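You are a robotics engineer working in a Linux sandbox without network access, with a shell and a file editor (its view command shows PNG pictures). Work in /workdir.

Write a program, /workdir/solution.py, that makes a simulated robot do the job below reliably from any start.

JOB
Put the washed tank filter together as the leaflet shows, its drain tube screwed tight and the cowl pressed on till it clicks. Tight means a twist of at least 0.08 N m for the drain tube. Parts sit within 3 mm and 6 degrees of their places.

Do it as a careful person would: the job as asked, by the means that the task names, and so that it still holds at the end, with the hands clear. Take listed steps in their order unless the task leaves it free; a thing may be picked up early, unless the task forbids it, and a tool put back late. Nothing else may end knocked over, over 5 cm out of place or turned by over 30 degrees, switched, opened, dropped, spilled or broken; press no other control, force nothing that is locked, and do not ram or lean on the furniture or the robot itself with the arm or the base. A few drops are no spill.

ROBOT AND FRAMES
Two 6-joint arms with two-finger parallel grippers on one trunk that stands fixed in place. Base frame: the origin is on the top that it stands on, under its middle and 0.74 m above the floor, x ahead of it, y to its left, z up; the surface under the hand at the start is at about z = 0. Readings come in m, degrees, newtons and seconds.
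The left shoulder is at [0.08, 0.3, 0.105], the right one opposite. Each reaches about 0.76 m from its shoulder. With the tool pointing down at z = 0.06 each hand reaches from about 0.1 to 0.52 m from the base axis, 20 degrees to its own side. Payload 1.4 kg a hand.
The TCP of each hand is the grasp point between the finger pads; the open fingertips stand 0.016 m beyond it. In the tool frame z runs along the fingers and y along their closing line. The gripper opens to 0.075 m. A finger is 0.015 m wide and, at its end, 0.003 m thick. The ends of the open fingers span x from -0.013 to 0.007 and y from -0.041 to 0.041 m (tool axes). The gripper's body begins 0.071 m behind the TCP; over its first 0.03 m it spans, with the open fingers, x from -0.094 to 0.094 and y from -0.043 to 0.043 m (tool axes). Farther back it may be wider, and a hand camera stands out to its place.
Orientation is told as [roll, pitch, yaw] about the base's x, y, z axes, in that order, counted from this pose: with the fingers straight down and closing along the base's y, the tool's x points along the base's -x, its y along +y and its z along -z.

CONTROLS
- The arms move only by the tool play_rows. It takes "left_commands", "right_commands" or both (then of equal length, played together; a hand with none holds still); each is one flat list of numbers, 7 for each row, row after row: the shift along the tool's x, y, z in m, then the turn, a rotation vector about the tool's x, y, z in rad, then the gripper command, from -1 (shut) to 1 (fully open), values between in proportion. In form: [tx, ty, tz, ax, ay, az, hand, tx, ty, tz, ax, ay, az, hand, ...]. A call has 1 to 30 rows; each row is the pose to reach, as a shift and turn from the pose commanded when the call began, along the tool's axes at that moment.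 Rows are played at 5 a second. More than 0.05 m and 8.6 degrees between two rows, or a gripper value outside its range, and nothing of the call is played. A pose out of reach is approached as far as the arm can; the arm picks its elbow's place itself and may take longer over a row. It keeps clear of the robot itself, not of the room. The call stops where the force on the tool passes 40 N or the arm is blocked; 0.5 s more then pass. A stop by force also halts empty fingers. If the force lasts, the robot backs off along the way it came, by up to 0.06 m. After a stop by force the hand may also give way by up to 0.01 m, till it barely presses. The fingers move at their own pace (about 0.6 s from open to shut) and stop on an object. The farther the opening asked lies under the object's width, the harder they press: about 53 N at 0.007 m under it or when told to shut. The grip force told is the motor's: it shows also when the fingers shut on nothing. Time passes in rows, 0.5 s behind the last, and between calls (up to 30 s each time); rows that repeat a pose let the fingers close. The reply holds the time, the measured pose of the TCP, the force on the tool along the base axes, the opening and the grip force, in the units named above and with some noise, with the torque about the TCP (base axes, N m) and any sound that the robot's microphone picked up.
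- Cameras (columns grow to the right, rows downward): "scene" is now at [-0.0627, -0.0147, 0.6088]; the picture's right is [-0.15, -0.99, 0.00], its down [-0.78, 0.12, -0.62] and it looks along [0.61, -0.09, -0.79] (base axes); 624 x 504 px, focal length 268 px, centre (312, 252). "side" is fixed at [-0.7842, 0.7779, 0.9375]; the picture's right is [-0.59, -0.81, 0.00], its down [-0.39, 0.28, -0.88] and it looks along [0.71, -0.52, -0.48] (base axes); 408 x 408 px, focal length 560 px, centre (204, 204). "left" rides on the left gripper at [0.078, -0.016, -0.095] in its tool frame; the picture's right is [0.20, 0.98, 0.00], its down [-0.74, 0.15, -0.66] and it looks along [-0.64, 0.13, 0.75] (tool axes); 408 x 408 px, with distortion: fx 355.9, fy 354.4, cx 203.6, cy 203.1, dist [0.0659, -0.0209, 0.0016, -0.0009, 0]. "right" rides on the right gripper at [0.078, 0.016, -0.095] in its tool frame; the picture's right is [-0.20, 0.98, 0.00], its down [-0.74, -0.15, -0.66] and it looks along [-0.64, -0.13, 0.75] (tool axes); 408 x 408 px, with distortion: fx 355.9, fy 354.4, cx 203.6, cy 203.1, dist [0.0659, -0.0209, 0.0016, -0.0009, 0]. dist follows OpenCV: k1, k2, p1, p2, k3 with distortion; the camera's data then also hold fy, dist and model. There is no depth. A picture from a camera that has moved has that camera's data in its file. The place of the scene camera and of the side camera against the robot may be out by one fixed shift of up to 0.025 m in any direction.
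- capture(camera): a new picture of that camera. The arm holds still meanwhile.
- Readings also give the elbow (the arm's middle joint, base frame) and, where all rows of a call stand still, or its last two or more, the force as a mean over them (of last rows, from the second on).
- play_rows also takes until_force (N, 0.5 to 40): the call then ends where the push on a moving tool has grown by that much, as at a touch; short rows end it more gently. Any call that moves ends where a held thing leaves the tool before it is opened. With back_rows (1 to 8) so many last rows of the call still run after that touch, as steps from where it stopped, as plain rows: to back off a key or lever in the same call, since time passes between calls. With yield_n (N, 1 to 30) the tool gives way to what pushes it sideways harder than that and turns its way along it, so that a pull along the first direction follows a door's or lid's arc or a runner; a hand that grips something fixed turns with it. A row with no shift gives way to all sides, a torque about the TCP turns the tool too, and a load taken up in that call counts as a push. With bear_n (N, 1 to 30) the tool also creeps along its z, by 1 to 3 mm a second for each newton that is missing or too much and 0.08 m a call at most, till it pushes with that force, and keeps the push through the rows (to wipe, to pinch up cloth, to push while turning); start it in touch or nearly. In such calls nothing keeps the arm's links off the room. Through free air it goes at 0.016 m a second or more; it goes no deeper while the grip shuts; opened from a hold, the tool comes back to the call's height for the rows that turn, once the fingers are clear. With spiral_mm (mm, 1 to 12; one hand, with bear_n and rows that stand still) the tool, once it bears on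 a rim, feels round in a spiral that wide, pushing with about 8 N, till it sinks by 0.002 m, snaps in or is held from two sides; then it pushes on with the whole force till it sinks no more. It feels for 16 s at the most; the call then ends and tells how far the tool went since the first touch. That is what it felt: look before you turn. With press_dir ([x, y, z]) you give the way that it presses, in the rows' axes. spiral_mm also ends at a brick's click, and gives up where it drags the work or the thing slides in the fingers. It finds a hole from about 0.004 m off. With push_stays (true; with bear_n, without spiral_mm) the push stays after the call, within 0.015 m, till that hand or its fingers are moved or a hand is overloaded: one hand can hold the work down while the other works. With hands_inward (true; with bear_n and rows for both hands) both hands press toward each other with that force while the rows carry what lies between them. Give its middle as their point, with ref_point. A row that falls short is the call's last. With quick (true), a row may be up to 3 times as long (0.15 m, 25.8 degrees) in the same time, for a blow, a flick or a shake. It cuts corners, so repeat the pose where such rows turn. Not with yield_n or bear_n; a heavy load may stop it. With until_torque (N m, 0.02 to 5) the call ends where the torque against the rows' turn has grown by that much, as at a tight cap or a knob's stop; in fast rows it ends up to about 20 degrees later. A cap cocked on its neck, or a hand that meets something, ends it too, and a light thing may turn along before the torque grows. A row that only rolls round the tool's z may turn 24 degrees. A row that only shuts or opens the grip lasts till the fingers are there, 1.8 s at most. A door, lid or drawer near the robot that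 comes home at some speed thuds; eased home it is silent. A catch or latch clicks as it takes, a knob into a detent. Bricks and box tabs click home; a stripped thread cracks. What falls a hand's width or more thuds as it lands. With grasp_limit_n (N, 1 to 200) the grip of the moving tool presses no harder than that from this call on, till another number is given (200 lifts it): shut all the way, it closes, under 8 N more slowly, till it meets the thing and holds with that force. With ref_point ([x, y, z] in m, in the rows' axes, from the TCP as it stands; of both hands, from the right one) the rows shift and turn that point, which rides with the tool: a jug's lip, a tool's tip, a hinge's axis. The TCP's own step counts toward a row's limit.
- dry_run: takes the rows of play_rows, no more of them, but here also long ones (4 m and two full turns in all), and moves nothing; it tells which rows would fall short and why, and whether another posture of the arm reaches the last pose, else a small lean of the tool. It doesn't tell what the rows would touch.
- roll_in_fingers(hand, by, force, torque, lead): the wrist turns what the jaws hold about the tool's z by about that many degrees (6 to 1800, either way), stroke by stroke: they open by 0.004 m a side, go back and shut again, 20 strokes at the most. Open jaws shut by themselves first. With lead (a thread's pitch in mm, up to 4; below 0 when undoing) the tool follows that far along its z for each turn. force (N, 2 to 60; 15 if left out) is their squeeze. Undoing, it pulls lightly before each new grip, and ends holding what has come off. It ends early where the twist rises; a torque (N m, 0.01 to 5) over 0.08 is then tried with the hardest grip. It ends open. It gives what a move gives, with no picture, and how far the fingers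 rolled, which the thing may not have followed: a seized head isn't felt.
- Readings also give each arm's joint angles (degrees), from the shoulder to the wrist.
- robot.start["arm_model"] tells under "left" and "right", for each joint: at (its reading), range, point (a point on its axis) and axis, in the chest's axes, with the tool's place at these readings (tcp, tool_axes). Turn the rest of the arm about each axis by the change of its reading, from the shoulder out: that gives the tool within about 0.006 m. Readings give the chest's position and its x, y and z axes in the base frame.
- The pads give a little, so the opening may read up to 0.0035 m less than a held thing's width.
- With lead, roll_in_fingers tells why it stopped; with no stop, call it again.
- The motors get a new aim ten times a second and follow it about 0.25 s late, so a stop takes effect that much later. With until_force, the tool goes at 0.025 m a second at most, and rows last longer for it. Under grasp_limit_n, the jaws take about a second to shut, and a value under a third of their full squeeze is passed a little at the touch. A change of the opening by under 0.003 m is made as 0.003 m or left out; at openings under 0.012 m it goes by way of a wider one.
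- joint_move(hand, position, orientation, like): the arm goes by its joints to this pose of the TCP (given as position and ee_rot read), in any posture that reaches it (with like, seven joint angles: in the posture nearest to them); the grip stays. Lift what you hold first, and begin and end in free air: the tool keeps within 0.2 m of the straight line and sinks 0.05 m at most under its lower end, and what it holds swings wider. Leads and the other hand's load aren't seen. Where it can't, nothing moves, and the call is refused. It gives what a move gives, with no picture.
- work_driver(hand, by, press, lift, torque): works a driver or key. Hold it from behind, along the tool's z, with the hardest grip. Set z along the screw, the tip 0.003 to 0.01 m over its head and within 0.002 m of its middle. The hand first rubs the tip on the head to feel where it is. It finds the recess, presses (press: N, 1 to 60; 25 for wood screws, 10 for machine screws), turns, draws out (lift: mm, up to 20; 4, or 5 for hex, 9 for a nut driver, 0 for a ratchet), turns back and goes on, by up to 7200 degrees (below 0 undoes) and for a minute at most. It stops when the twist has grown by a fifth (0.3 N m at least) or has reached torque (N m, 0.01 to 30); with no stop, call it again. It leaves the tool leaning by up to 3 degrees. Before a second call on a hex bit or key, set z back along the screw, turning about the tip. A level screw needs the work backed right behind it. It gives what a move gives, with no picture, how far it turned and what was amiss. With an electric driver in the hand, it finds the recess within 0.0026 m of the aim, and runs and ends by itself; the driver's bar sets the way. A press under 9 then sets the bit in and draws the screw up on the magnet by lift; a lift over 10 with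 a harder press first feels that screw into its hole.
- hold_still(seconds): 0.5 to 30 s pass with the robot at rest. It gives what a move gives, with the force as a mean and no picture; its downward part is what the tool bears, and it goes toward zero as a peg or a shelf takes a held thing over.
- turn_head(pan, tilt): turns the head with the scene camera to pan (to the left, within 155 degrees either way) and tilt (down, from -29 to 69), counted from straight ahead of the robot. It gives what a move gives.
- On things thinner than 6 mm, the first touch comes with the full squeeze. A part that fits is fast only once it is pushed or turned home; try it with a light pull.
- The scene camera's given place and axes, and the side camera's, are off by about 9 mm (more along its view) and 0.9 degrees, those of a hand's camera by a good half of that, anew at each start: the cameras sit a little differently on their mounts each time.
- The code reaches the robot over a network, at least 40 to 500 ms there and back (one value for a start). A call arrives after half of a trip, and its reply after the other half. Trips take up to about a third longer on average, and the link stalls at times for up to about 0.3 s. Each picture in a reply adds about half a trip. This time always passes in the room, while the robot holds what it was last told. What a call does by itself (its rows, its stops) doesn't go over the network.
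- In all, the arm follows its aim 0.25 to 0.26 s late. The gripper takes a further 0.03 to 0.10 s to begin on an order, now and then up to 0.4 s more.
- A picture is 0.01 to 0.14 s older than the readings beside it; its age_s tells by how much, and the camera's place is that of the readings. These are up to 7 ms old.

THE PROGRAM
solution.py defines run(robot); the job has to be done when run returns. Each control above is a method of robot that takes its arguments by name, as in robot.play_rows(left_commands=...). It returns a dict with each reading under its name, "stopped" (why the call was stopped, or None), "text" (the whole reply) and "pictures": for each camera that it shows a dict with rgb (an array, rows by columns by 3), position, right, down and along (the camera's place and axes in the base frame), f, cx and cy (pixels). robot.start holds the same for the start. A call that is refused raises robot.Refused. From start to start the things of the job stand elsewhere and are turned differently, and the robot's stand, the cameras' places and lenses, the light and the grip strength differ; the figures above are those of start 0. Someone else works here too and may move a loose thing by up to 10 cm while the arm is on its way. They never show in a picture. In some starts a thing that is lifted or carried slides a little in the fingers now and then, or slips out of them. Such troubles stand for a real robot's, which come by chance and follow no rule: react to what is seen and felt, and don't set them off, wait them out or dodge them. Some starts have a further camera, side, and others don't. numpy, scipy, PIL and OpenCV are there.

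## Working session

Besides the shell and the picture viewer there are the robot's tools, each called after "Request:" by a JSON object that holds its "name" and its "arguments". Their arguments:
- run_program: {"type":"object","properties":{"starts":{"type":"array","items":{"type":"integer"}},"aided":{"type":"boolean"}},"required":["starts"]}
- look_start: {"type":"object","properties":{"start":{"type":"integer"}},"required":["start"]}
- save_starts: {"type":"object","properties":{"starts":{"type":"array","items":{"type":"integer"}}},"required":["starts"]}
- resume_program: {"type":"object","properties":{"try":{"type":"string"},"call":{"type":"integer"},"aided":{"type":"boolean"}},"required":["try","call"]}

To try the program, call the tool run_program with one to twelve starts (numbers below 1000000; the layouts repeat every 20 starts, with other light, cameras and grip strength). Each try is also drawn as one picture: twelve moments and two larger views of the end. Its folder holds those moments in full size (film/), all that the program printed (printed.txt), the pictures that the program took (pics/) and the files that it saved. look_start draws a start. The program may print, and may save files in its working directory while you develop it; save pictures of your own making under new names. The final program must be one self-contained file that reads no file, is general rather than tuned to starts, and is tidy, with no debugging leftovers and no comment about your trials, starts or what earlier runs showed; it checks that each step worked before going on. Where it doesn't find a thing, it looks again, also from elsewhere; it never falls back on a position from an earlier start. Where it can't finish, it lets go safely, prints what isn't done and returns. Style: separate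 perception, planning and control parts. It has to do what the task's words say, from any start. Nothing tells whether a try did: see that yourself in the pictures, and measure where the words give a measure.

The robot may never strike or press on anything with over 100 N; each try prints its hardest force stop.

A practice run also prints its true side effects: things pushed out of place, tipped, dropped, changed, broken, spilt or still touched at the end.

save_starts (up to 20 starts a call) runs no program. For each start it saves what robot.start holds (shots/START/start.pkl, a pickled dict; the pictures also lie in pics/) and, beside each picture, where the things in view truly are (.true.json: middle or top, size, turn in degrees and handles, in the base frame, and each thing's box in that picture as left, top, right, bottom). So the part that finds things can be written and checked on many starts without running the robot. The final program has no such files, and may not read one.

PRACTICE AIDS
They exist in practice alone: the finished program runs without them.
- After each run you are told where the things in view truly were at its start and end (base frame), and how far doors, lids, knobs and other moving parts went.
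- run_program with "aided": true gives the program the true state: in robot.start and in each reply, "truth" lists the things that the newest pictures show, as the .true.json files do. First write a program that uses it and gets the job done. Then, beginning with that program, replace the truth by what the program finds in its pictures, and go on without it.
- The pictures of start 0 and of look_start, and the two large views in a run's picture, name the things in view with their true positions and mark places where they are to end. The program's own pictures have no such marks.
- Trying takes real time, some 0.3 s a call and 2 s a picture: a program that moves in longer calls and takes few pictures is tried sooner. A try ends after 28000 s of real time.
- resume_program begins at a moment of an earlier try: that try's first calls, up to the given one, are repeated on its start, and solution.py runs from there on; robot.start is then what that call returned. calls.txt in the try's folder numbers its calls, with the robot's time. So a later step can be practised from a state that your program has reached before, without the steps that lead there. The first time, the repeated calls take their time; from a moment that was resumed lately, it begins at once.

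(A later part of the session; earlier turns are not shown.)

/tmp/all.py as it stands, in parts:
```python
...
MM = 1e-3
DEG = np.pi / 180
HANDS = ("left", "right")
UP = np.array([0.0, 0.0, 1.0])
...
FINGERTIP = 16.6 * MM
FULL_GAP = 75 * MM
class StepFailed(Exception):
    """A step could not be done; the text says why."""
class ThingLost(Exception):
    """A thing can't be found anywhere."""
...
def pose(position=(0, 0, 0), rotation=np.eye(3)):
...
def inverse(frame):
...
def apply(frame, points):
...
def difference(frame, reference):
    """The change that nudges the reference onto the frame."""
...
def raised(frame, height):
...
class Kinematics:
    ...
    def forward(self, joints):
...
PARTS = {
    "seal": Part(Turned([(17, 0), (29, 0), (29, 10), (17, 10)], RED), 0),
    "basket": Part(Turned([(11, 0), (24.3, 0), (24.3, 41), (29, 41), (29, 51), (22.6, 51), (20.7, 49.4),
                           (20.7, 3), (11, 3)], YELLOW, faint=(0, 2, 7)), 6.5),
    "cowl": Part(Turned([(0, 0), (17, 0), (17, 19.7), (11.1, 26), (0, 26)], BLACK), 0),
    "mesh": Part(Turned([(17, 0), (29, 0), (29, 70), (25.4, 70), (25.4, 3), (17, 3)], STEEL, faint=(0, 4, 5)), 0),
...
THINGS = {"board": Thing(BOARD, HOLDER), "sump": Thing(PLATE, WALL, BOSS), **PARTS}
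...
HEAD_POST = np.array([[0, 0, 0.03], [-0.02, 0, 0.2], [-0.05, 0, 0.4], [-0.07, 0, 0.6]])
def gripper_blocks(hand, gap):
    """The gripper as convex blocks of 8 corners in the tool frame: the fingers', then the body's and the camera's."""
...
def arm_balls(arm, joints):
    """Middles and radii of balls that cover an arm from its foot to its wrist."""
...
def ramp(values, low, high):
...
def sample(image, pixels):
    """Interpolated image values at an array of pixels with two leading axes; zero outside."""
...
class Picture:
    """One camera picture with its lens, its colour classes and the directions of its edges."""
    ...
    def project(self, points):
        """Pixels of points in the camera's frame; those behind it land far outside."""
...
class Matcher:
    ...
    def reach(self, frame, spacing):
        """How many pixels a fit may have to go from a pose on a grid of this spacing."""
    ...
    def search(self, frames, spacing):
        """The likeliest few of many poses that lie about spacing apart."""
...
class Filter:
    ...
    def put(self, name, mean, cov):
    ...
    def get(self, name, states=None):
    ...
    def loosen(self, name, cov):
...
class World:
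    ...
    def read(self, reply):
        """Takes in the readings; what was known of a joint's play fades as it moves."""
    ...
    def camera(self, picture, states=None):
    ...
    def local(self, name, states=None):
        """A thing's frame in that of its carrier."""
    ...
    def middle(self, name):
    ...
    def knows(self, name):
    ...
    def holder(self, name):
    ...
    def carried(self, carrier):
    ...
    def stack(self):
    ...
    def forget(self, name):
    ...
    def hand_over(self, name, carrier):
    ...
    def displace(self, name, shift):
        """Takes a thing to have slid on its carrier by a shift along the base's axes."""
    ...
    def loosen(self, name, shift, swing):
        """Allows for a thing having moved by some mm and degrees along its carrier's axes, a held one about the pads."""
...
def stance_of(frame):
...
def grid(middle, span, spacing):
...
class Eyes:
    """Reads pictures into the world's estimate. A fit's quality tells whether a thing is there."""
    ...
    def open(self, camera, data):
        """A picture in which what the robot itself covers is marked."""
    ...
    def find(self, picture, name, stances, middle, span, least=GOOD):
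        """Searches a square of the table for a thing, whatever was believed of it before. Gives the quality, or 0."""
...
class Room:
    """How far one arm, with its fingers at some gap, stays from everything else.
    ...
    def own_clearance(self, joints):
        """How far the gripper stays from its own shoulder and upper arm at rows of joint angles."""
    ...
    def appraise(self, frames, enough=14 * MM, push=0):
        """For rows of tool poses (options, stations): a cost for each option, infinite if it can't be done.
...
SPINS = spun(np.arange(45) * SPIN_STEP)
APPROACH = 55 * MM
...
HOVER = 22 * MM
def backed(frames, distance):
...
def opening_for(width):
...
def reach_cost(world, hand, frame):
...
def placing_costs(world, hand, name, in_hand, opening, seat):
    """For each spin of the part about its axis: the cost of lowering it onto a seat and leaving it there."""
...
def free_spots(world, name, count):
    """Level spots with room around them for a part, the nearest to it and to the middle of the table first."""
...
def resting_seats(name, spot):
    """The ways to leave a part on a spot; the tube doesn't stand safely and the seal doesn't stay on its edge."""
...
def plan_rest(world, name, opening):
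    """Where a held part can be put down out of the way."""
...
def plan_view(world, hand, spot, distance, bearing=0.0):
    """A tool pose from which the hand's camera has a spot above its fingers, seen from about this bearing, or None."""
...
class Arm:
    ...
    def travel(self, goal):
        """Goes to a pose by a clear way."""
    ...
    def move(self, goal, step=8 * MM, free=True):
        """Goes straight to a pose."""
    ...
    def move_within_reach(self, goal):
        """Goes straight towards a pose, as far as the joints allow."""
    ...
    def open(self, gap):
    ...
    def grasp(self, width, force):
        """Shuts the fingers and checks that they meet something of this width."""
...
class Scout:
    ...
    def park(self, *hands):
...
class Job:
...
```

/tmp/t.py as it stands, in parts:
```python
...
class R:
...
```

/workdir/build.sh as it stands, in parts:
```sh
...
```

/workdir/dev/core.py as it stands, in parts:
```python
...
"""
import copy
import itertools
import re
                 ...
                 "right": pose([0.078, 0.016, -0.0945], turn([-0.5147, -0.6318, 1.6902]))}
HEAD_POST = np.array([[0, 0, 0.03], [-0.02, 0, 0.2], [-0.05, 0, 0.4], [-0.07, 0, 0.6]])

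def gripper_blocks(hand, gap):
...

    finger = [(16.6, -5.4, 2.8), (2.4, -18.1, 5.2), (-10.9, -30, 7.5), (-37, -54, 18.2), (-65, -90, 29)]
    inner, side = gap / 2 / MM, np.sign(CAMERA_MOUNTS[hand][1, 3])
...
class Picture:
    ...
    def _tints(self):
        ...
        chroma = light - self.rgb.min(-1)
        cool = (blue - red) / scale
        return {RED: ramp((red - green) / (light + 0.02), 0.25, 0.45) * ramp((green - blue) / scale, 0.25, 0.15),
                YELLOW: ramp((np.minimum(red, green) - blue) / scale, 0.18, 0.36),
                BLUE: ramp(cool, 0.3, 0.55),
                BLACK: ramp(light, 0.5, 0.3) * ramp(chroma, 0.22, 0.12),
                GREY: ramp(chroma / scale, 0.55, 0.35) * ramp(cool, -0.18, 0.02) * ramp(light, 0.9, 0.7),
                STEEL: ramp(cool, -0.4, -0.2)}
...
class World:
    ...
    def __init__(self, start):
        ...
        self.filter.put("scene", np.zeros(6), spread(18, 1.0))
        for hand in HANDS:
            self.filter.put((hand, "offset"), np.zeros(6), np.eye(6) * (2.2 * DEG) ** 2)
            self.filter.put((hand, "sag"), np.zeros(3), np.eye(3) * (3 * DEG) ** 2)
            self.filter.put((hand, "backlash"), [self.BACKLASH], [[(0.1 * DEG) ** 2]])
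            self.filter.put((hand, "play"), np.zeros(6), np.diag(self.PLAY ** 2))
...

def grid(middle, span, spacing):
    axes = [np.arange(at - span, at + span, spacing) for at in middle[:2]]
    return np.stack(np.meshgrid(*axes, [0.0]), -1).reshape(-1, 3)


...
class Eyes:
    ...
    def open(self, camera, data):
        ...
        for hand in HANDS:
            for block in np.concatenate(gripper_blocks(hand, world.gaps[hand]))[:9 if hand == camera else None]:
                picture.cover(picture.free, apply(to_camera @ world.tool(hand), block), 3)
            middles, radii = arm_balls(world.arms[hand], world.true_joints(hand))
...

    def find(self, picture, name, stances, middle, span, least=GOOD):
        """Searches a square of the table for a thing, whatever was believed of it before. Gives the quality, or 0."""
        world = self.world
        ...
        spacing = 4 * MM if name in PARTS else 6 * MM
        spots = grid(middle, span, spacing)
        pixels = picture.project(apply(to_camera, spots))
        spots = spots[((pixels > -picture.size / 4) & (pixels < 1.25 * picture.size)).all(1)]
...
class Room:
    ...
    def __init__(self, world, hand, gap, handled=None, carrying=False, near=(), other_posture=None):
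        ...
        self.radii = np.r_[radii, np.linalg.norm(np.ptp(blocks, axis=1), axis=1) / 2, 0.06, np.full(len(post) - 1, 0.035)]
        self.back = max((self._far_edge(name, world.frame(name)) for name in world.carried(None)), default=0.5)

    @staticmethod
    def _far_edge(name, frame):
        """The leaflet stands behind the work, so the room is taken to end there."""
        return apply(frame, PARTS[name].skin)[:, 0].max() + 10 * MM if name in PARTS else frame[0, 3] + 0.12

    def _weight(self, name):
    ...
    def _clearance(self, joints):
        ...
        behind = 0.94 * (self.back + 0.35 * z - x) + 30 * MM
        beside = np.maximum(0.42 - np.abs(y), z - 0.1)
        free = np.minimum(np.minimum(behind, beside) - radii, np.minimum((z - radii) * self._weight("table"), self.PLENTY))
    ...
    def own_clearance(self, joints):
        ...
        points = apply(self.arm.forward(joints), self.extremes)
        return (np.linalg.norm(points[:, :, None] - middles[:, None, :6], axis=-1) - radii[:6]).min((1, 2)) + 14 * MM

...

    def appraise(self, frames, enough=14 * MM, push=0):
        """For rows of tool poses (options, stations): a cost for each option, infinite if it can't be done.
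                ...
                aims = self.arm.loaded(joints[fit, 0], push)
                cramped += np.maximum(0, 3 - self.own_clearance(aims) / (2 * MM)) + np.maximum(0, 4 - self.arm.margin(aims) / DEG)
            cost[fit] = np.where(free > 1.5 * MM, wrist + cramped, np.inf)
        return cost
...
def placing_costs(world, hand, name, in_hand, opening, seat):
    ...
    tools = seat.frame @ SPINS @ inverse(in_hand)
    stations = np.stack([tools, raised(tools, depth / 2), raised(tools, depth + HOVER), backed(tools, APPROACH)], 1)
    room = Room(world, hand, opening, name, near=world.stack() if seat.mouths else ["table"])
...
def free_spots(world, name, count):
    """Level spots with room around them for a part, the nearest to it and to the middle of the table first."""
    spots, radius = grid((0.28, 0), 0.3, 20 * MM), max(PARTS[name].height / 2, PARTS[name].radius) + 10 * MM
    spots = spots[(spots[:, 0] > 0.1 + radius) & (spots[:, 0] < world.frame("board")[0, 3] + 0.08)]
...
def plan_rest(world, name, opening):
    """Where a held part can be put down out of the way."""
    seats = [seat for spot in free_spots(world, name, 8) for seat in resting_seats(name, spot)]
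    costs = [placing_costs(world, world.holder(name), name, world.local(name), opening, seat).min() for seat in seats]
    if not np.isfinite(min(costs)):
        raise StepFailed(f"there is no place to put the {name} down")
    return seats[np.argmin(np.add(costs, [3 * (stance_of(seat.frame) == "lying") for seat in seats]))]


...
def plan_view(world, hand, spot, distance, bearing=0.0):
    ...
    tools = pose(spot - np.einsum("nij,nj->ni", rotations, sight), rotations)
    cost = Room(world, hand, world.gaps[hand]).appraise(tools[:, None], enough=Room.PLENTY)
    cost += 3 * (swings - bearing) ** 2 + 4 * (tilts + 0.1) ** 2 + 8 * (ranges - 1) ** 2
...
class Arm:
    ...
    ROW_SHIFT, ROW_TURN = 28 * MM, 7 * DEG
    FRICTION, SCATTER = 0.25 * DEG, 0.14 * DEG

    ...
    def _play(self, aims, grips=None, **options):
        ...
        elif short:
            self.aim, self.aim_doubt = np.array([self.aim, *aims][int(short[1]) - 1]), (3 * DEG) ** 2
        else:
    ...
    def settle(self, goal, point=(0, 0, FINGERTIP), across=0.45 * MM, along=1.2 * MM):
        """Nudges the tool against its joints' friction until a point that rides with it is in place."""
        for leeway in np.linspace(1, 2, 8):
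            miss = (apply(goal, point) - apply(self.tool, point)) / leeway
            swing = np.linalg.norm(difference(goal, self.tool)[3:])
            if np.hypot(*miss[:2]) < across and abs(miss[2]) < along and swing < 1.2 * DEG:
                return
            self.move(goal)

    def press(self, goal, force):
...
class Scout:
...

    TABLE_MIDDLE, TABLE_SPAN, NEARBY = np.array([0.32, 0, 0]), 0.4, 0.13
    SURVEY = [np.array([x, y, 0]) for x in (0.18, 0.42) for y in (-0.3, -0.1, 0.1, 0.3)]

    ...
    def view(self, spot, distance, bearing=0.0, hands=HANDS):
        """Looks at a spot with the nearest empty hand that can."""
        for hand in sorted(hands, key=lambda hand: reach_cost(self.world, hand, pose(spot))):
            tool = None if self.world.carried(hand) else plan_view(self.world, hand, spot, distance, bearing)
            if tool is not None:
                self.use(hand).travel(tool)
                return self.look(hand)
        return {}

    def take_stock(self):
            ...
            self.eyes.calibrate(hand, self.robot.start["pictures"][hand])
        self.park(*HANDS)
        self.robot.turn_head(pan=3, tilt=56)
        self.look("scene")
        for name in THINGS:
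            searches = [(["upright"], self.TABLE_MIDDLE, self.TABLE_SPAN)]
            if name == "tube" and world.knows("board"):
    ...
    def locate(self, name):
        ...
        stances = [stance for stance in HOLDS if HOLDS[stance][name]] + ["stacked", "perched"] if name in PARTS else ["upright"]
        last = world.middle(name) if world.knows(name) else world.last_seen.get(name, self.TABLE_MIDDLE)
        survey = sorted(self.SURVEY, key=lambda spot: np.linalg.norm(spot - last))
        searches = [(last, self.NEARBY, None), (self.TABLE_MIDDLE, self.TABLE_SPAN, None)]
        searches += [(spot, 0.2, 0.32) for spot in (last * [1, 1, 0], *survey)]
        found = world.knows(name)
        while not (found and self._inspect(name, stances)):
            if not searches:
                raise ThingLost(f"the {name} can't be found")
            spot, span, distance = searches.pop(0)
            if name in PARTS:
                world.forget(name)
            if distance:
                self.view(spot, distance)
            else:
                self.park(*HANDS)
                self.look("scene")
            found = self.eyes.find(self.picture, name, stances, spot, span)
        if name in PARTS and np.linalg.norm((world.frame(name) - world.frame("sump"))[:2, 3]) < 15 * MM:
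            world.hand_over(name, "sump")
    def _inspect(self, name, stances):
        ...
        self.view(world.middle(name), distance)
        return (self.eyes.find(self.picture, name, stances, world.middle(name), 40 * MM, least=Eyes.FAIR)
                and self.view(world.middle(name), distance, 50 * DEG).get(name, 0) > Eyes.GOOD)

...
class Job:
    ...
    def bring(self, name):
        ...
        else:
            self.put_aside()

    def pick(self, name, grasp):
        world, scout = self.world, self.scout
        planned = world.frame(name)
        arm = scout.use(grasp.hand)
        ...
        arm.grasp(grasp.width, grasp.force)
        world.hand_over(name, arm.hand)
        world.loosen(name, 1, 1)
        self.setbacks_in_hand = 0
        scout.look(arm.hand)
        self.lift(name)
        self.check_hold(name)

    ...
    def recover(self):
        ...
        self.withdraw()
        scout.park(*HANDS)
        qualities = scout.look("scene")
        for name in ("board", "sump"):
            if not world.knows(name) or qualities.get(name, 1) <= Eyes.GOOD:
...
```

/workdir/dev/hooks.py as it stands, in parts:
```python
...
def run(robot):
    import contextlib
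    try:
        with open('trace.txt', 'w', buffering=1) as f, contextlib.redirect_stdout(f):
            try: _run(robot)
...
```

```bash
cd /workdir && cat > /tmp/t1.py <<'E'
exec(open('/workdir/tools/ld.py').read())
import glob,re
def oc(room,joints):
    middles, radii = arm_balls(room.arm, joints)
    points = apply(room.arm.forward(joints), room.points)
    d=(np.linalg.norm(points[:, :, None] - middles[:, None, :6], axis=-1) - radii[:6])
    i=np.unravel_index(d[0].argmin(),d[0].shape)
    return room.points[i[0]]*1e3,i[1], d.min(1)*1e3
for run in ['/workdir/runs/026_start47']:
    L=pickle.load(open(run+'/log.pkl','rb'))
    w=thaw(pickle.load(open(sorted(glob.glob(run+'/ck*.pkl'))[-1],'rb'))[0]); print(w.filter.get(('left','offset'))/DEG)
    rooms={h:Room(w,h,0.074) for h in HANDS}
    for p in L['plays']:
        r=L['calls'][p['n']-1]
        t=r[2]['text']; m=re.search(r'out of reach.*?row (\d+)(.*)',t)
        if m:
            q=p['aims'][int(m[1])-1][None]
            print(p['n'],m[1],len(p['aims']),m[2][-30:],(q[0]/DEG).round(),*oc(rooms[p['hand']],q))
E
python3 /tmp/t1.py | cut -c1-200; W=200 tools/p.sh 026_start42 40 60 x | head -30;  W=200 tools/p.sh 026_start57 5 36 | grep -v 'on sump.*\] $' | head -50
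```

```text
[-1.21  0.02 -0.71 -1.73  0.8   0.49]
266 10 11 rt by 0.004 m and 1.0 degrees) [-28. -37. 132.  81.  14. -21.] [  6.   44.5 -10.9] 1 [[40.56 -6.61 23.54 34.93 41.37 66.13]]
273 9 10 rt by 0.004 m and 0.0 degrees) [-58. -31. 130.  84.  -0. -21.] [ 6.  37.   9.5] 1 [[37.06 -9.2  28.5  16.36 32.04 60.38]]
276 1 11 rt by 0.001 m and 3.0 degrees) [-55. -32. 129.  84.   1. -21.] [ 6.  39.8 16.6] 1 [[45.02 -5.16 31.59 20.26 34.7  60.79]]
284 9 10 rt by 0.007 m and 1.0 degrees) [-58. -31. 130.  84.  -0. -21.] [ 6.  37.   9.5] 1 [[36.85 -9.39 28.34 16.23 31.96 60.35]]
310 8 10 rt by 0.013 m and 3.0 degrees) [  3. -19. 137.  79.   6. -13.] [  6.   37.  -19.6] 1 [[  1.87 -14.49   5.09   0.49  19.09  58.77]]
324 5 7 rt by 0.004 m and 2.0 degrees) [-67. -55. 136.  83.  -8. -21.] [  6.   37.  -10.9] 1 [[ 32.5  -10.3    3.4    1.87  24.06  60.91]]
326 1 3 rt by 0.007 m and 0.0 degrees) [-66. -54. 134.  84.  -8. -21.] [ 6.  37.   2.4] 1 [[41.28 -6.38 10.65  3.3  25.45 59.88]]
335 8 9 rt by 0.011 m and 1.0 degrees) [-71. -57. 138.  84.  -8. -22.] [  6.   37.  -10.9] 1 [[ 25.17 -15.29   3.13   3.47  24.46  60.52]]
359 7 9 rt by 0.019 m and 5.0 degrees) [ -9. -17. 142.  77.   3. -12.] [  6.   37.  -28.3] 1 [[-15.34 -17.77 -10.82  -6.56  19.46  63.92]]
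372 9 11 ort by 0.02 m and 5.0 degrees) [-14. -17. 139.  79.   4. -12.] [  6.   37.  -19.6] 1 [[ -8.85 -20.06  -3.45  -5.94  14.73  56.64]]
379 9 11 rt by 0.021 m and 5.0 degrees) [-18. -18. 139.  79.   3. -12.] [  6.   37.  -19.6] 1 [[ -8.81 -20.5   -4.6   -7.66  13.1   55.37]]
381 3 5 rt by 0.005 m and 0.0 degrees) [-19. -17. 130.  84.   2.  -9.] [104.   0. -89.] 3 [[30.88 -2.97 17.35 -7.97  9.99 43.38]]
 seal on sump [1.05 -0.71 26.94] axis [0.04 -0.] 
== #40 tamp_seal (115s)
TAMP left tilt 0 q [-40. 11. 113. 56. -0. -0.]
 #41 left open(1) at [265.27 151.29 102.25] F [-1.2, 0.0, -0.3] Tz -0.01 gap 39.6 0.0
 #42 left travel(1) at [261.52 130.12 77.92] miss [1.69 -0.82 1.32 -0.46 -0.26 -0.07] F [1.8, -2.3, 2.1] Tz 0.05 gap 39.6 0.0
 seal on sump [1.19 -0.84 26.59] axis [0.08 0.08] 
 #44 left move(1) at [258.26 131.32 56.58] miss [-1.49 0.38 -0.01 0.09 0.29 0.07] F [0.7, 0.3, -0.3] Tz 0.01 gap 39.6 0.1
 seal on sump [1.21 -0.84 26.42] axis [0.2 0.14] 
 #49 left settle(4) at [259.99 130.96 55.75] miss [0.29 0.15 0.15 0.01 0.25 0.02] F [-1.3, 0.0, -0.9] Tz -0.01 gap 39.6 0.0
 #50 left move(1) at [260.2 130.11 53.65] miss [0.52 -0.7 13.05 -0.52 -0.73 0.22] F [0.7, -1.0, 8.1] Tz 0.03 gap 39.6 0.0
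 #51 play_rows {} -> STOP stopped in row 16 (left hand): the force on the tool passed its limit at 40 N (the readings are from after the stop); the commanded pose is now the measured one | HEARD None
 pressed: tip [-5.44 2.76 30.93] F [2.7, -4.53, 39.45] [-0.9, -0.6, 0.7] T [0.03, -0.01, 0.0] lag [0. 0. 0. 0. 0. 0.]
 pressed: tip [-4.47 1.94 31.19] F [-0.34, 0.24, 0.7] [-0.7, 0.6, 0.8] T [0.06, 0.04, -0.01] lag [-0. 0.05 0.07 0.19 -0.01 -0.]
 #52 left press(2) at [255.41 132.69 47.8] miss [-4.26 1.87 11.19 0.24 0.73 0.22] F [-0.7, 0.6, 0.8] Tz -0.01 gap 39.6 0.0
 #53 left move(1) at [261.46 128.8 73.04] miss [1.74 -2.01 -3.57 -0.53 -0.4 0.03] F [-0.7, -0.1, 0.2] Tz -0.01 gap 39.6 0.1
TAMP left tilt 0 q [-49. 4. 121. 55. -0. 71.]
 #54 left open(1) at [261.45 128.89 73.04] F [0.6, 0.4, 0.1] Tz 0.0 gap 39.6 0.0
 #55 left travel(1) at [258.99 130.2 77.12] miss [-0.72 -0.61 0.52 0.26 0.26 -0.15] F [-0.3, -0.5, -1.2] Tz 0.01 gap 39.6 0.1
 #57 left move(1) at [258.54 132.36 57.9] miss [-0.04 1.04 1.25 0.13 -0.09 0.08] F [1.3, -2.5, 1.5] Tz 0.04 gap 39.6 0.0
 #60 left settle(2) at [258.98 131.19 54.71] miss [0.45 -0.11 -0.96 -0.09 -0.03 0.04] F [3.0, -4.5, 0.0] Tz 0.03 gap 39.6 0.0
 #5 look scene corr None: basket q0.84 n147 s0 | sump q0.66 n285 s0 | board q0.83 n130 s0 | seal q0.89 n99 s0 | mesh q0.49 n114 s0 | tube q0.65 n90 s0 | cowl q0.87 n56 s0
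GRASP seal upright left cost 3.7 tilt 5 h 5 q [-58. 36. 79. 61. 0. 4.] home 1.1s
 #6 left travel(1) at [249.44 144.26 152.2] miss [-0.11 0.34 0.3 -0.08 0.06 0.46] F [0.1, -0.4, 0.2] Tz 0.01 gap 74.9 0.0
 #7 look left corr [-2.69 -4.93 2.96]: sump q0.68 n396 s3 | seal q0.67 n93 s4 | board q0.86 n63 s1 | cowl q0.88 n44 s1 | tube q0.72 n63 s2
 #8 left travel(1) at [255.46 -9.34 137.85] miss [0.01 0.12 0.54 -0.17 -0.03 -0.11] F [0.3, -0.1, -0.1] Tz 0.01 gap 74.9 0.0
 #9 look left corr [6.34 2.92 -1.58]: basket q0.84 n159 s2 | seal q0.73 n119 s2 | board q0.86 n137 s1 | mesh q0.59 n146 s7 | cowl q0.71 n78 s1 | tube q0.78 n44 s0
 #10 left open(1) at [261.7 -6.52 136.17] F [-0.9, -0.7, -0.2] Tz 0.02 gap 30.8 0.1
 #11 left travel(1) at [283.12 -15.66 86.87] miss [0.79 -0.91 3.15 -0.5 -0.33 -0.08] F [-3.2, 3.1, -0.3] Tz 0.04 gap 30.8 0.0
 #12 look left corr [2.33 1.97 1.09]: seal q0.70 n196 s4 | basket q0.83 n172 s2 | board q0.83 n137 s1 | mesh q0.52 n81 s2 | cowl q0.73 n63 s1 | tube q0.79 n59 s0
 #13 left move(1) at [282.18 -17.7 42.98] miss [-1.62 -0.46 0.06 0.29 0.17 -0.13] F [2.2, -3.3, 1.7] Tz -0.05 gap 30.8 0.2
 #14 look left corr [1.63 -0.7 -0.23]: seal q0.63 n223 s2 | board q0.84 n129 s1 | basket q0.80 n58 s2 | cowl q0.64 n83 s0 | tube q0.71 n24 s0
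 #15 left move(1) at [284.68 -17.4 26.97] miss [0.02 1.22 -2.02 0.31 0.08 0.06] F [-1.6, 2.7, -0.9] Tz 0.01 gap 30.8 0.1
 #16 left settle(1) at [285.28 -19.05 28.24] miss [0.62 -0.43 -0.74 0. 0.03 -0.04] F [-3.4, 3.8, -0.3] Tz 0.05 gap 30.8 0.0
 #17 look left corr [-1.58 0.07 0.38]: seal q0.56 n234 s4 | board q0.90 n107 s2 | basket q0.89 n34 s0 | cowl q0.68 n85 s0
 #18 left grasp(1) at [282.97 -18.68 27.92] F [-1.7, 2.1, 0.2] Tz -0.05 gap 12.9 13.8
 #19 look left corr [-0.06 0.47 -0.11]: seal q0.56 n195 s3 | board q0.86 n128 s2 | basket q0.89 n56 s1 | tube q0.73 n26 s0
 seal on sump [-61.4 -158.78 8.21] axis [0.19 0.34] in hand [-1.74 -22.19 19.71] axis [-0.09 0.01 -1.]
 #20 left move(1) at [283.26 -18.36 60.53] miss [0.35 -0.15 -2.28 0.21 0.11 -0.03] F [-2.2, 4.0, -0.3] Tz 0.03 gap 12.9 13.8
 #21 look left corr [0.12 -0.13 0.44]: seal q0.60 n193 s2 | basket q0.78 n172 s1 | board q0.84 n139 s1 | tube q0.78 n53 s0
 seal on sump [-60.87 -159.34 42.72] axis [-0.4 2.04] in hand [-2.04 -22.19 18.38] axis [-0.05 0.01 -1.]
== #21 put seal (61s)
Setback: the seal can't be put in as it is held
== #21 recover (62s)
 #22 left move(1) at [283.22 -18.08 94.25] miss [-0.15 0.41 -1.73 0.28 0.16 -0.] F [-1.7, 2.1, -2.2] Tz 0.03 gap 12.9 13.5
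 #24 left travel(2) at [254.78 342.05 189.3] miss [-0.75 0.57 -0.7 -0.13 -0.09 0.28] F [-0.4, -0.5, -1.7] Tz 0.04 gap 12.9 13.5
 #25 look scene corr None: basket q0.84 n145 s0 | sump q0.66 n283 s0 | board q0.82 n127 s0 | mesh q0.52 n114 s0 | tube q0.65 n90 s0 | cowl q0.86 n55 s0
== #25 fit seal (75s)
== #25 put seal (75s)
Setback: the seal can't be put in as it is held
== #25 recover (75s)
 #26 look scene corr None: basket q0.83 n144 s0 | sump q0.67 n283 s0 | board q0.82 n127 s0 | mesh q0.52 n114 s0 | tube q0.65 n90 s0 | cowl q0.86 n55 s0
== #26 fit seal (77s)
== #26 put seal (77s)
 #27 left travel(1) at [217.84 75.67 41.07] miss [1.18 1.04 0.56 0.04 -0.09 0.13] F [0.1, 2.1, -3.3] Tz -0.05 gap 12.9 12.5
 #28 find tube up in scene span 0.13 -> q0.00 (0.1s)
 #28 look scene corr None: basket q0.84 n144 s0 | board q0.75 n81 s0 | mesh q0.49 n114 s0 | sump q0.62 n90 s0 | tube q0.14 n87 s0 | cowl q0.86 n55 s0
 #29 look left corr [-0.16 1.73 -0.87]: seal q0.58 n193 s0 | sump q0.65 n143 s2 | board q0.95 n28 s1
 seal on sump [-124.85 -64.47 21.78] axis [0.04 -0.44] in hand [-1.88 -22.2 18.06] axis [-0.05 0.01 -1.]
 #30 left move(1) at [216.37 73.81 20.79] miss [-0.35 -0.72 2.57 0.1 -0.07 -0.03] F [0.1, 0.7, 0.3] Tz -0.01 gap 12.9 13.9
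 pressed: tip [-108.96 -54.24 3.61] F [-1.83, 1.18, 2.44] [-0.6, 0.5, 2.5] T [-0.07, -0.02, 0.01] lag [0.34 0.74 0.39 -0.38 0. 0.14]
 pressed: tip [-109.08 -54.41 4.01] F None [-0.4, 0.4, -0.3] T [-0.03, 0.0, -0.05] lag [0.11 -0.08 0.18 -0.2 0. 0.01]
 #32 left press(2) at [216.14 73.67 20.7] miss [-0.58 -0.86 2.48 -0.13 -0.1 -0.05] F [-0.4, 0.4, -0.3] Tz -0.05 gap 12.9 13.1
 #33 look left corr [-0.44 0.07 -0.04]: seal q0.62 n195 s3 | board q0.95 n31 s0 | sump q0.56 n77 s0
 seal on sump [-127.01 -68.27 0.81] axis [0.9 -1.59] in hand [-1.77 -22.25 19.58] axis [-0.09 0.01 -1.]
 #34 left open(1) at [215.7 73.73 20.56] F [-0.1, 0.7, 0.9] Tz -0.01 gap 30.0 0.1
 #35 left move(1) at [212.89 74.59 75.55] miss [-0.53 -1.28 0.08 -0.28 -0.07 0.1] F [-1.8, 1.7, -0.4] Tz 0.04 gap 30.0 0.0
 #36 look left corr [-0.66 0.01 0.24]: seal q0.70 n192 s1 | board q0.90 n57 s1 | sump q0.65 n163 s0 | cowl q0.82 n39 s0
```

```bash
cd /workdir && grep -h 'settle([4-8])' runs/02[56]*/trace.txt | sed 's/.*settle(\([0-9]\)).*miss \[ *\([^ ]*\) *\([^ ]*\) *\([^ ]*\).*/\1 \2 \3 \4/' | awk '{m=sqrt($2*$2+$3*$3+$4*$4); printf "%s:%.1f ", $1, m} END {print ""}'; grep -h 'settle(' runs/02[56]*/trace.txt | wc -l; cat > /tmp/t5.py <<'E'
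exec(open('/workdir/tools/ld.py').read())
import glob
ims=[]
for run in ['026_start47','026_start61','026_start40','026_start42','026_start43','026_start59']:
    w,c,d=pickle.load(open('/workdir/runs/%s/w005.pkl'%run,'rb')); w=thaw(w); p=Picture(c,d); C=inverse(w.camera(p))
    xs,ys=np.meshgrid(np.arange(.8,-.15,-.003),np.arange(.75,-.75,-.003),indexing='ij')
    px=p.project(apply(C,np.stack([xs,ys,0*xs],-1).reshape(-1,3))).reshape(*xs.shape,2)
    im=sample(np.ascontiguousarray(d['rgb'][:,:,::-1]),px).copy()
    for y in (-.5,-.42,.42,.5): cv2.line(im,(int((.75-y)/.003),0),(int((.75-y)/.003),400),(0,0,255),1)
    for x in (0,.6): cv2.line(im,(0,int((.8-x)/.003)),(600,int((.8-x)/.003)),(0,0,255),1)
    ims.append(im)
sheet(ims,3)
E
python3 /tmp/t5.py
```

```text
5:0.5 6:0.3 6:1.8 4:0.1 7:0.8 5:1.1 4:1.0 4:0.4 4:0.5 5:0.6 8:1.4 5:0.5 4:0.8 4:0.9 5:0.6 5:0.6 4:0.9 4:0.3 7:0.5 5:0.4 6:0.4 5:1.1 4:1.2 5:0.5 5:0.5 4:0.2 4:0.4 4:1.0 5:0.1 4:0.5 4:1.4 5:0.7 6:0.5 4:0.5 5:0.3 5:0.5 8:1.0 4:0.6 6:0.7 5:0.8 6:0.5 4:0.4 5:0.5 5:0.8 6:0.6 4:0.8 8:0.7 5:0.9 4:1.0 5:0.8 4:0.7 6:0.7 5:0.3 4:0.4 4:0.4 6:0.8 4:0.3 4:0.2 8:0.8 4:0.7 4:0.7 7:0.5 4:1.1 7:0.3 4:0.3 8:5.7 8:3.0 6:0.1 
581
```

View /tmp/s.png

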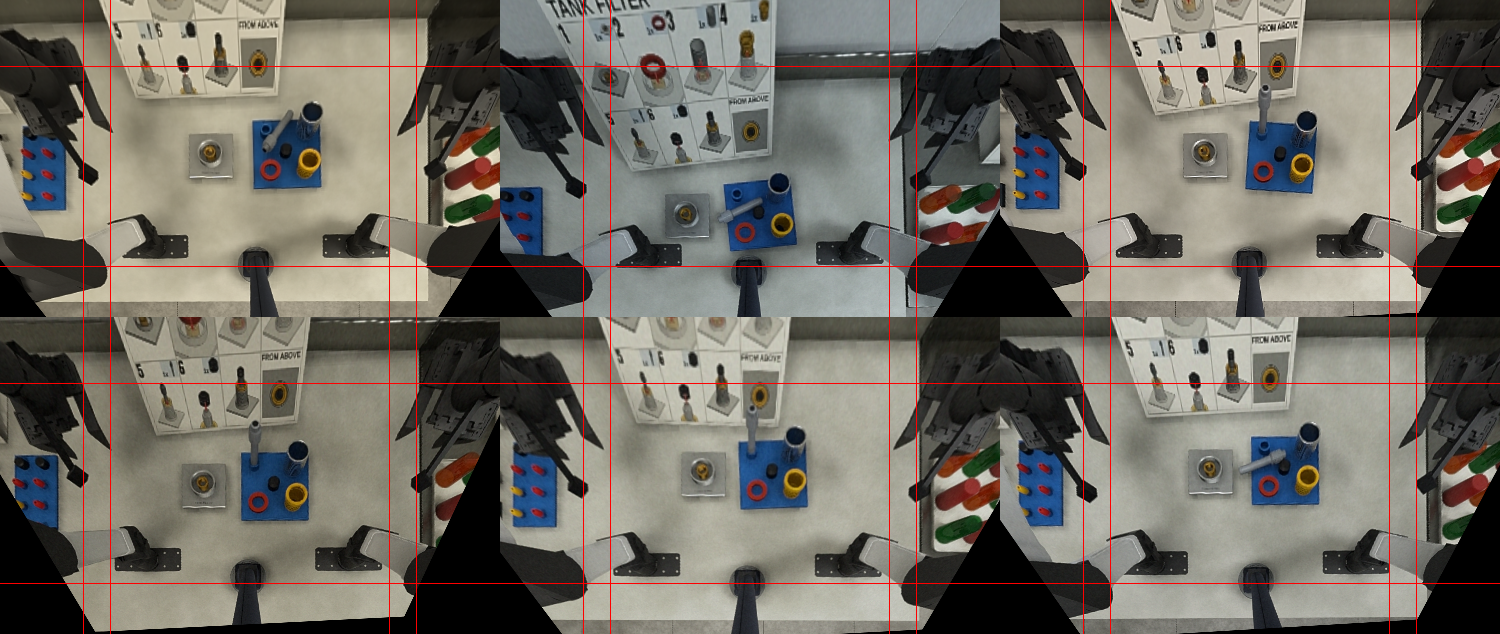

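```bash
cd /workdir
cat > /tmp/e.py <<'E'
exec(open('/workdir/tools/ed.py').read())
# gripper
sub(2,"(-10.9, -30, 7.5), (-37, -54, 18.2), (-65, -90, 29)]","(-10.9, -31, 7.5), (-37, -58, 18.2), (-50, -94, 26), (-65, -94, 29)]")
sub(3,'''            for block in np.concatenate(gripper_blocks(hand, world.gaps[hand]))[:9 if hand == camera else None]:
''','''            fingers, body = gripper_blocks(hand, world.gaps[hand])
            for block in (*fingers, *body[:1 if hand == camera else None]):
''')
# tint
sub(3,"GREY: ramp(chroma / scale, 0.55, 0.35) * ramp(cool, -0.18, 0.02) * ramp(light, 0.9, 0.7),",
      "GREY: ramp(chroma / scale, 0.55, 0.35) * np.maximum(dusky, ramp(cool, 0.03, 0.08)),")
sub(3,"        cool = (blue - red) / scale\n","        cool = (blue - red) / scale\n        dusky = ramp(cool, -0.18, 0.02) * ramp(light, 0.9, 0.7)\n")
# table area
sub(3,'''def grid(middle, span, spacing):
    axes = [np.arange(at - span, at + span, spacing) for at in middle[:2]]
    return np.stack(np.meshgrid(*axes, [0.0]), -1).reshape(-1, 3)
''','''def table_grid(world, middle, span, spacing):
    """Spots in a square of the table, as far as it is near the robot and not taken up by its feet."""
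    axes = [np.arange(at - span, at + span, spacing) for at in middle[:2]]
    spots = np.stack(np.meshgrid(*axes, [0.0]), -1).reshape(-1, 3)
    feet = [np.hypot(*(spots - foot)[:, :2].T) for foot in (HEAD_POST[0], *(arm.base for arm in world.arms.values()))]
    return spots[(np.abs(spots - TABLE_MIDDLE) <= TABLE_SPAN).all(1) & (np.min(feet, 0) > 0.09)]
''')
sub(2,"HEAD_POST = np.array(","TABLE_MIDDLE, TABLE_SPAN = np.array([0.32, 0, 0]), np.array([0.31, 0.5, 0])\nHEAD_POST = np.array(")
sub(3,'''    def find(self, picture, name, stances, middle, span, least=GOOD):
        """Searches a square of the table for a thing, whatever was believed of it before. Gives the quality, or 0."""''',
'''    def find(self, picture, name, stances, middle=TABLE_MIDDLE, span=max(TABLE_SPAN), least=GOOD, ruled_out=()):
        """Searches a square of the table for a thing, whatever was believed of it before. Gives the quality, or 0."""''')
sub(3,'''        spots = grid(middle, span, spacing)
        pixels''','''        spots = table_grid(world, middle, span, spacing)
        for spot in ruled_out:
            spots = spots[np.hypot(*(spots - spot)[:, :2].T) > 50 * MM]
        pixels''')
# room
sub(4,'''        self.back = max((self._far_edge(name, world.frame(name)) for name in world.carried(None)), default=0.5)

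    @staticmethod
    def _far_edge(name, frame):
        """The leaflet stands behind the work, so the room is taken to end there."""
        return apply(frame, PARTS[name].skin)[:, 0].max() + 10 * MM if name in PARTS else frame[0, 3] + 0.12
''','''        self.back, self.side = np.max([[0.25, 0.42], *map(self._far_corner, world.carried(None))], 0)

    def _far_corner(self, name):
        """The leaflet stands behind the work and other work lies beside it, so the room is taken to end there."""
        frame = self.world.frame(name)
        if name in PARTS:
            return np.abs(apply(frame, PARTS[name].skin)[:, :2]).max(0) + [10 * MM, 50 * MM]
        return np.abs(frame[:2, 3]) + 0.12
''')
sub(4,"beside = np.maximum(0.42 - np.abs(y), z - 0.1)","beside = np.maximum(self.side - np.abs(y), z - 0.1)")
sub(4,".min((1, 2)) + 14 * MM",".min((1, 2)) + 5 * MM")
sub(4,"np.maximum(0, 3 - self.own_clearance(aims) / (2 * MM))","np.maximum(0, -self.own_clearance(aims) / (2 * MM))")
sub(4,"def appraise(self, frames, enough=14 * MM, push=0):","def appraise(self, frames, least=1.5 * MM, enough=14 * MM, push=0):")
sub(4,"np.where(free > 1.5 * MM, wrist","np.where(free > least, wrist")
sub(4,".appraise(tools[:, None], enough=Room.PLENTY)",".appraise(tools[:, None], least=15 * MM, enough=Room.PLENTY)")
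sub(4,"stations = np.stack([tools, raised(tools, depth / 2), raised(tools, depth + HOVER), backed(tools, APPROACH)], 1)",
      "stations = np.stack([*(raised(tools, height) for height in (2 * MM, depth / 2 + MM, depth + HOVER)), backed(tools, APPROACH)], 1)")
sub(4,'''    spots, radius = grid((0.28, 0), 0.3, 20 * MM), max(''','''    spots, radius = table_grid(world, TABLE_MIDDLE, 0.3, 20 * MM), max(''')
sub(4,'''    """Where a held part can be put down out of the way."""
    seats = [seat for spot in free_spots(world, name, 8) for seat in resting_seats(name, spot)]
    costs = [placing_costs(world, world.holder(name), name, world.local(name), opening, seat).min() for seat in seats]
    if not np.isfinite(min(costs)):
        raise StepFailed(f"there is no place to put the {name} down")
    return seats[np.argmin(np.add(costs, [3 * (stance_of(seat.frame) == "lying") for seat in seats]))]
''','''    """A tool pose at which a held part can be let go out of the way, on the table or else as little over it as can be."""
    for height in np.arange(0, 50, 12) * MM:
        seats = [seat for spot in free_spots(world, name, 8) for seat in resting_seats(name, spot + height * UP)]
        costs = np.array([placing_costs(world, world.holder(name), name, world.local(name), opening, seat)
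                          + 3 * (stance_of(seat.frame) == "lying") for seat in seats])
        if np.isfinite(costs.min()):
            seat, spin = np.unravel_index(costs.argmin(), costs.shape)
            return seats[seat].frame @ SPINS[spin] @ inverse(world.local(name))
    raise StepFailed(f"there is no place to put the {name} down")
''')
# settle
sub(5,'''        for leeway in np.linspace(1, 2, 8):
            miss = (apply(goal, point) - apply(self.tool, point)) / leeway
            swing = np.linalg.norm(difference(goal, self.tool)[3:])
            if np.hypot(*miss[:2]) < across and abs(miss[2]) < along and swing < 1.2 * DEG:
                return
            self.move(goal)
''','''        misses = []
        for leeway in np.linspace(1, 2, 8):
            misses.append(apply(goal, point) - apply(self.tool, point))
            swing = np.linalg.norm(difference(goal, self.tool)[3:])
            if np.hypot(*misses[-1][:2]) < leeway * across and abs(misses[-1][2]) < leeway * along and swing < 1.2 * DEG:
                return
            if len(misses) > 3 and np.linalg.norm(np.mean(misses[-3:], 0)) > 2.5 * MM:
                self.aim_doubt = self.LOST ** 2
                raise StepFailed(f"something holds the {self.hand} hand back")
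            self.move(goal)
''')
sub(5,"FRICTION, SCATTER = 0.25 * DEG, 0.14 * DEG","FRICTION, SCATTER, LOST = 0.25 * DEG, 0.14 * DEG, 3 * DEG")
sub(5,"[int(short[1]) - 1]), (3 * DEG) ** 2","[int(short[1]) - 1]), self.LOST ** 2")
# scout
sub(5,'''    TABLE_MIDDLE, TABLE_SPAN, NEARBY = np.array([0.32, 0, 0]), 0.4, 0.13
    SURVEY = [np.array([x, y, 0]) for x in (0.18, 0.42) for y in (-0.3, -0.1, 0.1, 0.3)]''',
'''    NEARBY = 0.13
    SURVEY = [np.array([x, y, 0]) for x in (0.2, 0.42) for y in (-0.4, -0.2, 0, 0.2, 0.4)]''')
sub(5,'''        """Looks at a spot with the nearest empty hand that can."""
        for hand in sorted(hands, key=lambda hand: reach_cost(self.world, hand, pose(spot))):
            tool = None if self.world.carried(hand) else plan_view(self.world, hand, spot, distance, bearing)
            if tool is not None:
                self.use(hand).travel(tool)
                return self.look(hand)
        return {}
''','''        """Looks at a spot with the nearest empty hand that can get there, or else from the head."""
        for hand in sorted(hands, key=lambda hand: reach_cost(self.world, hand, pose(spot))):
            tool = None if self.world.carried(hand) else plan_view(self.world, hand, spot, distance, bearing)
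            if tool is not None:
                arm = self.use(hand)
                with contextlib.suppress(StepFailed):
                    arm.travel(tool)
                    return self.look(hand)
        return self.overview()

    def overview(self):
        self.park(*HANDS)
        return self.look("scene")
''')
sub(1,"import copy\n","import contextlib\nimport copy\n")
sub(5,'''        self.park(*HANDS)
        self.robot.turn_head(pan=3, tilt=56)
        self.look("scene")
        for name in THINGS:
            searches = [(["upright"], self.TABLE_MIDDLE, self.TABLE_SPAN)]''','''        self.robot.turn_head(pan=3, tilt=56)
        self.overview()
        for name in THINGS:
            searches = [(["upright"], TABLE_MIDDLE, 0.4)]''')
sub(5,'''        last = world.middle(name) if world.knows(name) else world.last_seen.get(name, self.TABLE_MIDDLE)
        survey = sorted(self.SURVEY, key=lambda spot: np.linalg.norm(spot - last))
        searches = [(last, self.NEARBY, None), (self.TABLE_MIDDLE, self.TABLE_SPAN, None)]
        searches += [(spot, 0.2, 0.32) for spot in (last * [1, 1, 0], *survey)]
        found = world.knows(name)
        while not (found and self._inspect(name, stances)):
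            if not searches:
                raise ThingLost(f"the {name} can't be found")
            spot, span, distance = searches.pop(0)
            if name in PARTS:
                world.forget(name)
            if distance:
                self.view(spot, distance)
            else:
                self.park(*HANDS)
                self.look("scene")
            found = self.eyes.find(self.picture, name, stances, spot, span)
''','''        last = world.middle(name) if world.knows(name) else world.last_seen.get(name, TABLE_MIDDLE)
        survey = sorted(self.SURVEY, key=lambda spot: np.linalg.norm(spot - last))
        searches = [(last, self.NEARBY, None), *[(TABLE_MIDDLE, max(TABLE_SPAN), None)] * 2]
        searches += [(spot, 0.2, 0.32) for spot in (last * [1, 1, 0], *survey)]
        found, mistaken = world.knows(name), []
        while not (found and self._inspect(name, stances)):
            if not searches:
                raise ThingLost(f"the {name} can't be found")
            spot, span, distance = searches.pop(0)
            if name in PARTS:
                world.forget(name)
            self.view(spot, distance) if distance else self.overview()
            found = self.eyes.find(self.picture, name, stances, spot, span, ruled_out=() if distance else mistaken)
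            mistaken += [world.middle(name)] if found else []
''')
sub(3,"middle=TABLE_MIDDLE, span=max(TABLE_SPAN), least","middle, span, least")
# job
sub(6,'''        world.hand_over(name, arm.hand)
        world.loosen(name, 1, 1)
''','''        world.hand_over(name, arm.hand)
        pinched = apply(world.local(name), UP * apply(grasp.tool, [0, 0, FINGERTIP])[2])
        centring = inverse(grasp.tool)[1, 3] - pinched[1]
        world.displace(name, centring * arm.tool[:3, 1])
        world.loosen(name, 1 + abs(centring) / (3 * MM), 1 + abs(centring) / (2 * MM))
''')
sub(6,'''        else:
            self.put_aside()

    def pick''','''        else:
            self.put_aside()
            self.scout.locate(name)

    def pick''')
sub(6,'''        for hand in HANDS:
            for name in self.world.carried(hand):
                self.put(name, plan_rest(self.world, name, opening_for(self.arms[hand].gap)))
''','''        """Sets what is held down by feel, for the way it lies in the fingers may not be known well."""
        for hand, arm in self.arms.items():
            for name in self.world.carried(hand):
                tool = plan_rest(self.world, name, opening_for(arm.gap))
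                self.scout.use(hand).travel(raised(tool, HOVER))
                arm.move(raised(tool, -2 * MM), step=4 * MM, free=False)
                arm.open(opening_for(arm.gap))
                self.world.forget(name)
                arm.move_within_reach(backed(arm.tool, APPROACH))
''')
sub(6,'''        scout.park(*HANDS)
        qualities = scout.look("scene")
''','''        qualities = scout.overview()
        for arm in self.arms.values():
            if arm.gap < 3 * MM:
                arm.open(FULL_GAP)
''')
E
python3 /tmp/e.py && ./build.sh dev && python3 /tmp/t3.py 2>&1 | head -7; python3 tools/t_clear.py 026_start61 right 140 150 | grep -v 'board\|tube\|post\|sump'
```

```text
[ 426.54 -407.56   10.27] axis [-0.96 -0.28  0.06] [ 0.36 -0.43  0.01]
Traceback (most recent call last):
  File "/tmp/t3.py", line 5, in <module>
    spots=grid(w.middle('tube'),.04,4*MM); fr=resting_poses(w,'tube','lying',spots,4*MM)
          ^^^^
NameError: name 'grid' is not defined
# 140 tool [169.46  55.26  48.21] x [ 0.42 -0.9  -0.06] z [ 0.11  0.12 -0.99] q [ 79.  24.  93.  55.   5. -36.] gap 0.0469
  room [7.7] table 27.49614490454589
   basket 0 6.2 tool pt [-86.8  -47.89 -47.4 ] at [170.68 147.64 107.71]
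   mesh 0 15.0 tool pt [-83.2  -47.11 -46.1 ] at [171.65 144.22 106.08]
# 150 tool [171.7   60.87  38.11] x [ 0.43 -0.9  -0.07] z [ 0.12  0.13 -0.98] q [ 79.  25.  94.  52.   5. -36.] gap 0.0469
  room [-1.05] table 17.09001283211711
   basket 0 -2.7 tool pt [-90.4  -48.67 -48.7 ] at [171.24 155.84 100.5 ]
   mesh 0 4.9 tool pt [-83.2  -47.11 -46.1 ] at [173.2  149.05  97.16]
```

```bash
cd /workdir && cat > /tmp/e.py <<'E'
exec(open('/workdir/tools/ed.py').read())
sub(5,'''        return (self.eyes.find(self.picture, name, stances, world.middle(name), 40 * MM, least=Eyes.FAIR)
                and self.view''','''        return (self.picture.camera in HANDS
                and self.eyes.find(self.picture, name, stances, world.middle(name), 40 * MM, least=Eyes.FAIR)
                and self.view''')
E
python3 /tmp/e.py; ./build.sh dev; sed -i 's/spots=grid(/spots=table_grid(w,/' /tmp/t3.py; python3 /tmp/t3.py 2>&1 | head -6; (python3 tools/t_plan.py 0 1 2 3 4 5 6 7 8 9 > /tmp/p1.txt 2>&1 & python3 tools/t_plan.py 10 11 12 13 14 15 16 17 18 19 > /tmp/p2.txt 2>&1; wait); cat /tmp/p1.txt /tmp/p2.txt | grep -v '^TAMP\|^STROKES' | awk '/^==/{printf "\n%s ", $2} /^GRASP/{printf "| %s %s %s %s t%s ", substr($2,1,4), substr($3,1,1), substr($4,1,1), $6, $8; if ($0 ~ /REST/) {match($0,/REST \[[^]]*\]/); printf "%s ", substr($0,RSTART,RLENGTH)}} /FAIL|NO VIEW|Error/{printf " %s ", $0}' | sed 's/  */ /g'
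```

```text
[ 426.54 -407.56   10.27] axis [-0.96 -0.28  0.06] [ 0.36 -0.43  0.01]
[ 299.76 -448.84   10.17] axis [0.99 0.14 0.05] -> [ 301.12 -448.22    9.96] axis [0.99 0.12 0.03] q0.72 n125 s0
[ 296.66 -445.76   10.17] axis [0.98 0.21 0.05] -> [ 300.13 -448.91   12.01] axis [0.97 0.24 0.06] q0.30 n141 s1
[ 295.76 -436.84   10.17] axis [0.99 0.14 0.05] -> [ 298.23 -440.71   10.47] axis [0.98 0.17 0.05] q0.38 n141 s1
[ 301.91 -454.59   10.17] axis [0.96 0.28 0.05] -> [ 299.98 -447.8    11.06] axis [0.98 0.16 0.09] q0.59 n129 s4
[ 296.66 -441.76   10.17] axis [0.98 0.21 0.05] -> [ 298.2  -441.14    9.86] axis [0.98 0.18 0.06] q0.39 n141 s0

0 | seal u l 1.9 t5 | mesh u l 2.4 t32 | bask u l 2.0 t22 | tube u l 2.0 t32 | cowl u l 2.0 t25 
1 | seal u l 2.2 t5 | mesh u l 0.7 t12 | bask u l 2.0 t12 | tube l r 5.1 t90 | cowl u r 3.9 t35 
2 | seal u l 1.7 t5 | mesh u l 1.9 t22 | bask u l 1.9 t22 | tube u l 1.9 t32 | cowl u l 1.9 t25 
3 | seal u l 1.7 t5 | mesh u l 1.9 t22 | bask u l 1.7 t12 | tube u l 1.9 t32 | cowl u l 1.9 t25 
4 | seal u l 1.9 t5 | mesh u l 2.4 t32 | bask u l 2.0 t22 | tube u l 2.0 t32 | cowl u l 2.1 t25 
5 | seal u l 1.7 t5 | mesh u l 1.9 t22 | bask u l 1.9 t22 | tube u l 1.9 t32 | cowl u l 1.9 t25 
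6 | seal u l 1.9 t5 | mesh u l 2.4 t32 | bask u l 2.0 t22 | tube u l 2.0 t32 | cowl u l 2.0 t25 
7 | seal u l 2.0 t5 | mesh u l 2.4 t32 | bask u l 2.0 t22 | tube l r 8.8 t60 | cowl u l 2.1 t25 
8 | seal u l 2.2 t5 | mesh u l 2.5 t32 | bask u l 2.1 t22 | tube u l 2.1 t32 | cowl u l 2.2 t25 
9 | seal u l 2.1 t5 | mesh u l 1.9 t22 | bask u l 1.9 t22 | tube u l 1.9 t22 | cowl u l 2.0 t25 
10 | seal u l 1.7 t5 | mesh u l 1.9 t22 | bask u l 1.8 t22 | tube u l 1.8 t32 | cowl u l 1.9 t25 
11 | seal u l 1.7 t5 | mesh u l 1.8 t22 | bask u l 1.2 t12 | tube u l 1.8 t32 | cowl u l 1.9 t25 
12 | seal u l 1.7 t5 | mesh u l 1.9 t22 | bask u l 1.9 t22 | tube l l 13.7 t90 REST [180. 329.14 10.17] | tube l l 1.6 t60 | cowl u l 1.9 t25 
13 | seal u l 1.9 t5 | mesh u l 2.6 t32 | bask u l 2.0 t22 | tube l r 4.2 t90 | cowl u l 2.1 t25 
14 | seal u l 1.4 t5 | mesh u l 0.8 t12 | bask u l 1.0 t12 | tube u l 1.6 t32 | cowl u l 1.9 t25 
15 | seal u l 1.8 t5 | mesh u l 2.3 t32 | bask u l 2.0 t22 | tube u l 2.0 t32 | cowl u l 2.0 t25 
16 | seal u l 1.7 t5 | mesh u l 1.9 t22 | bask u l 1.3 t12 | tube l r 4.2 t90 | cowl u l 1.9 t25 
17 | seal u l 1.9 t5 | mesh u l 2.4 t32 | bask u l 2.0 t22 | tube u l 2.0 t32 | cowl u l 2.1 t25 
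18 | seal u l 2.5 t5 | mesh u l 2.1 t22 | bask u l 1.9 t22 | tube l r 3.1 t70 | cowl u l 2.0 t25 
19 | seal u l 1.9 t5 | mesh u l 2.3 t32 | bask u l 2.0 t22 | tube l l 9.2 t90 REST [131.11 108.89 10.17] | tube l l 3.0 t80 | cowl u l 2.0 t25 
```

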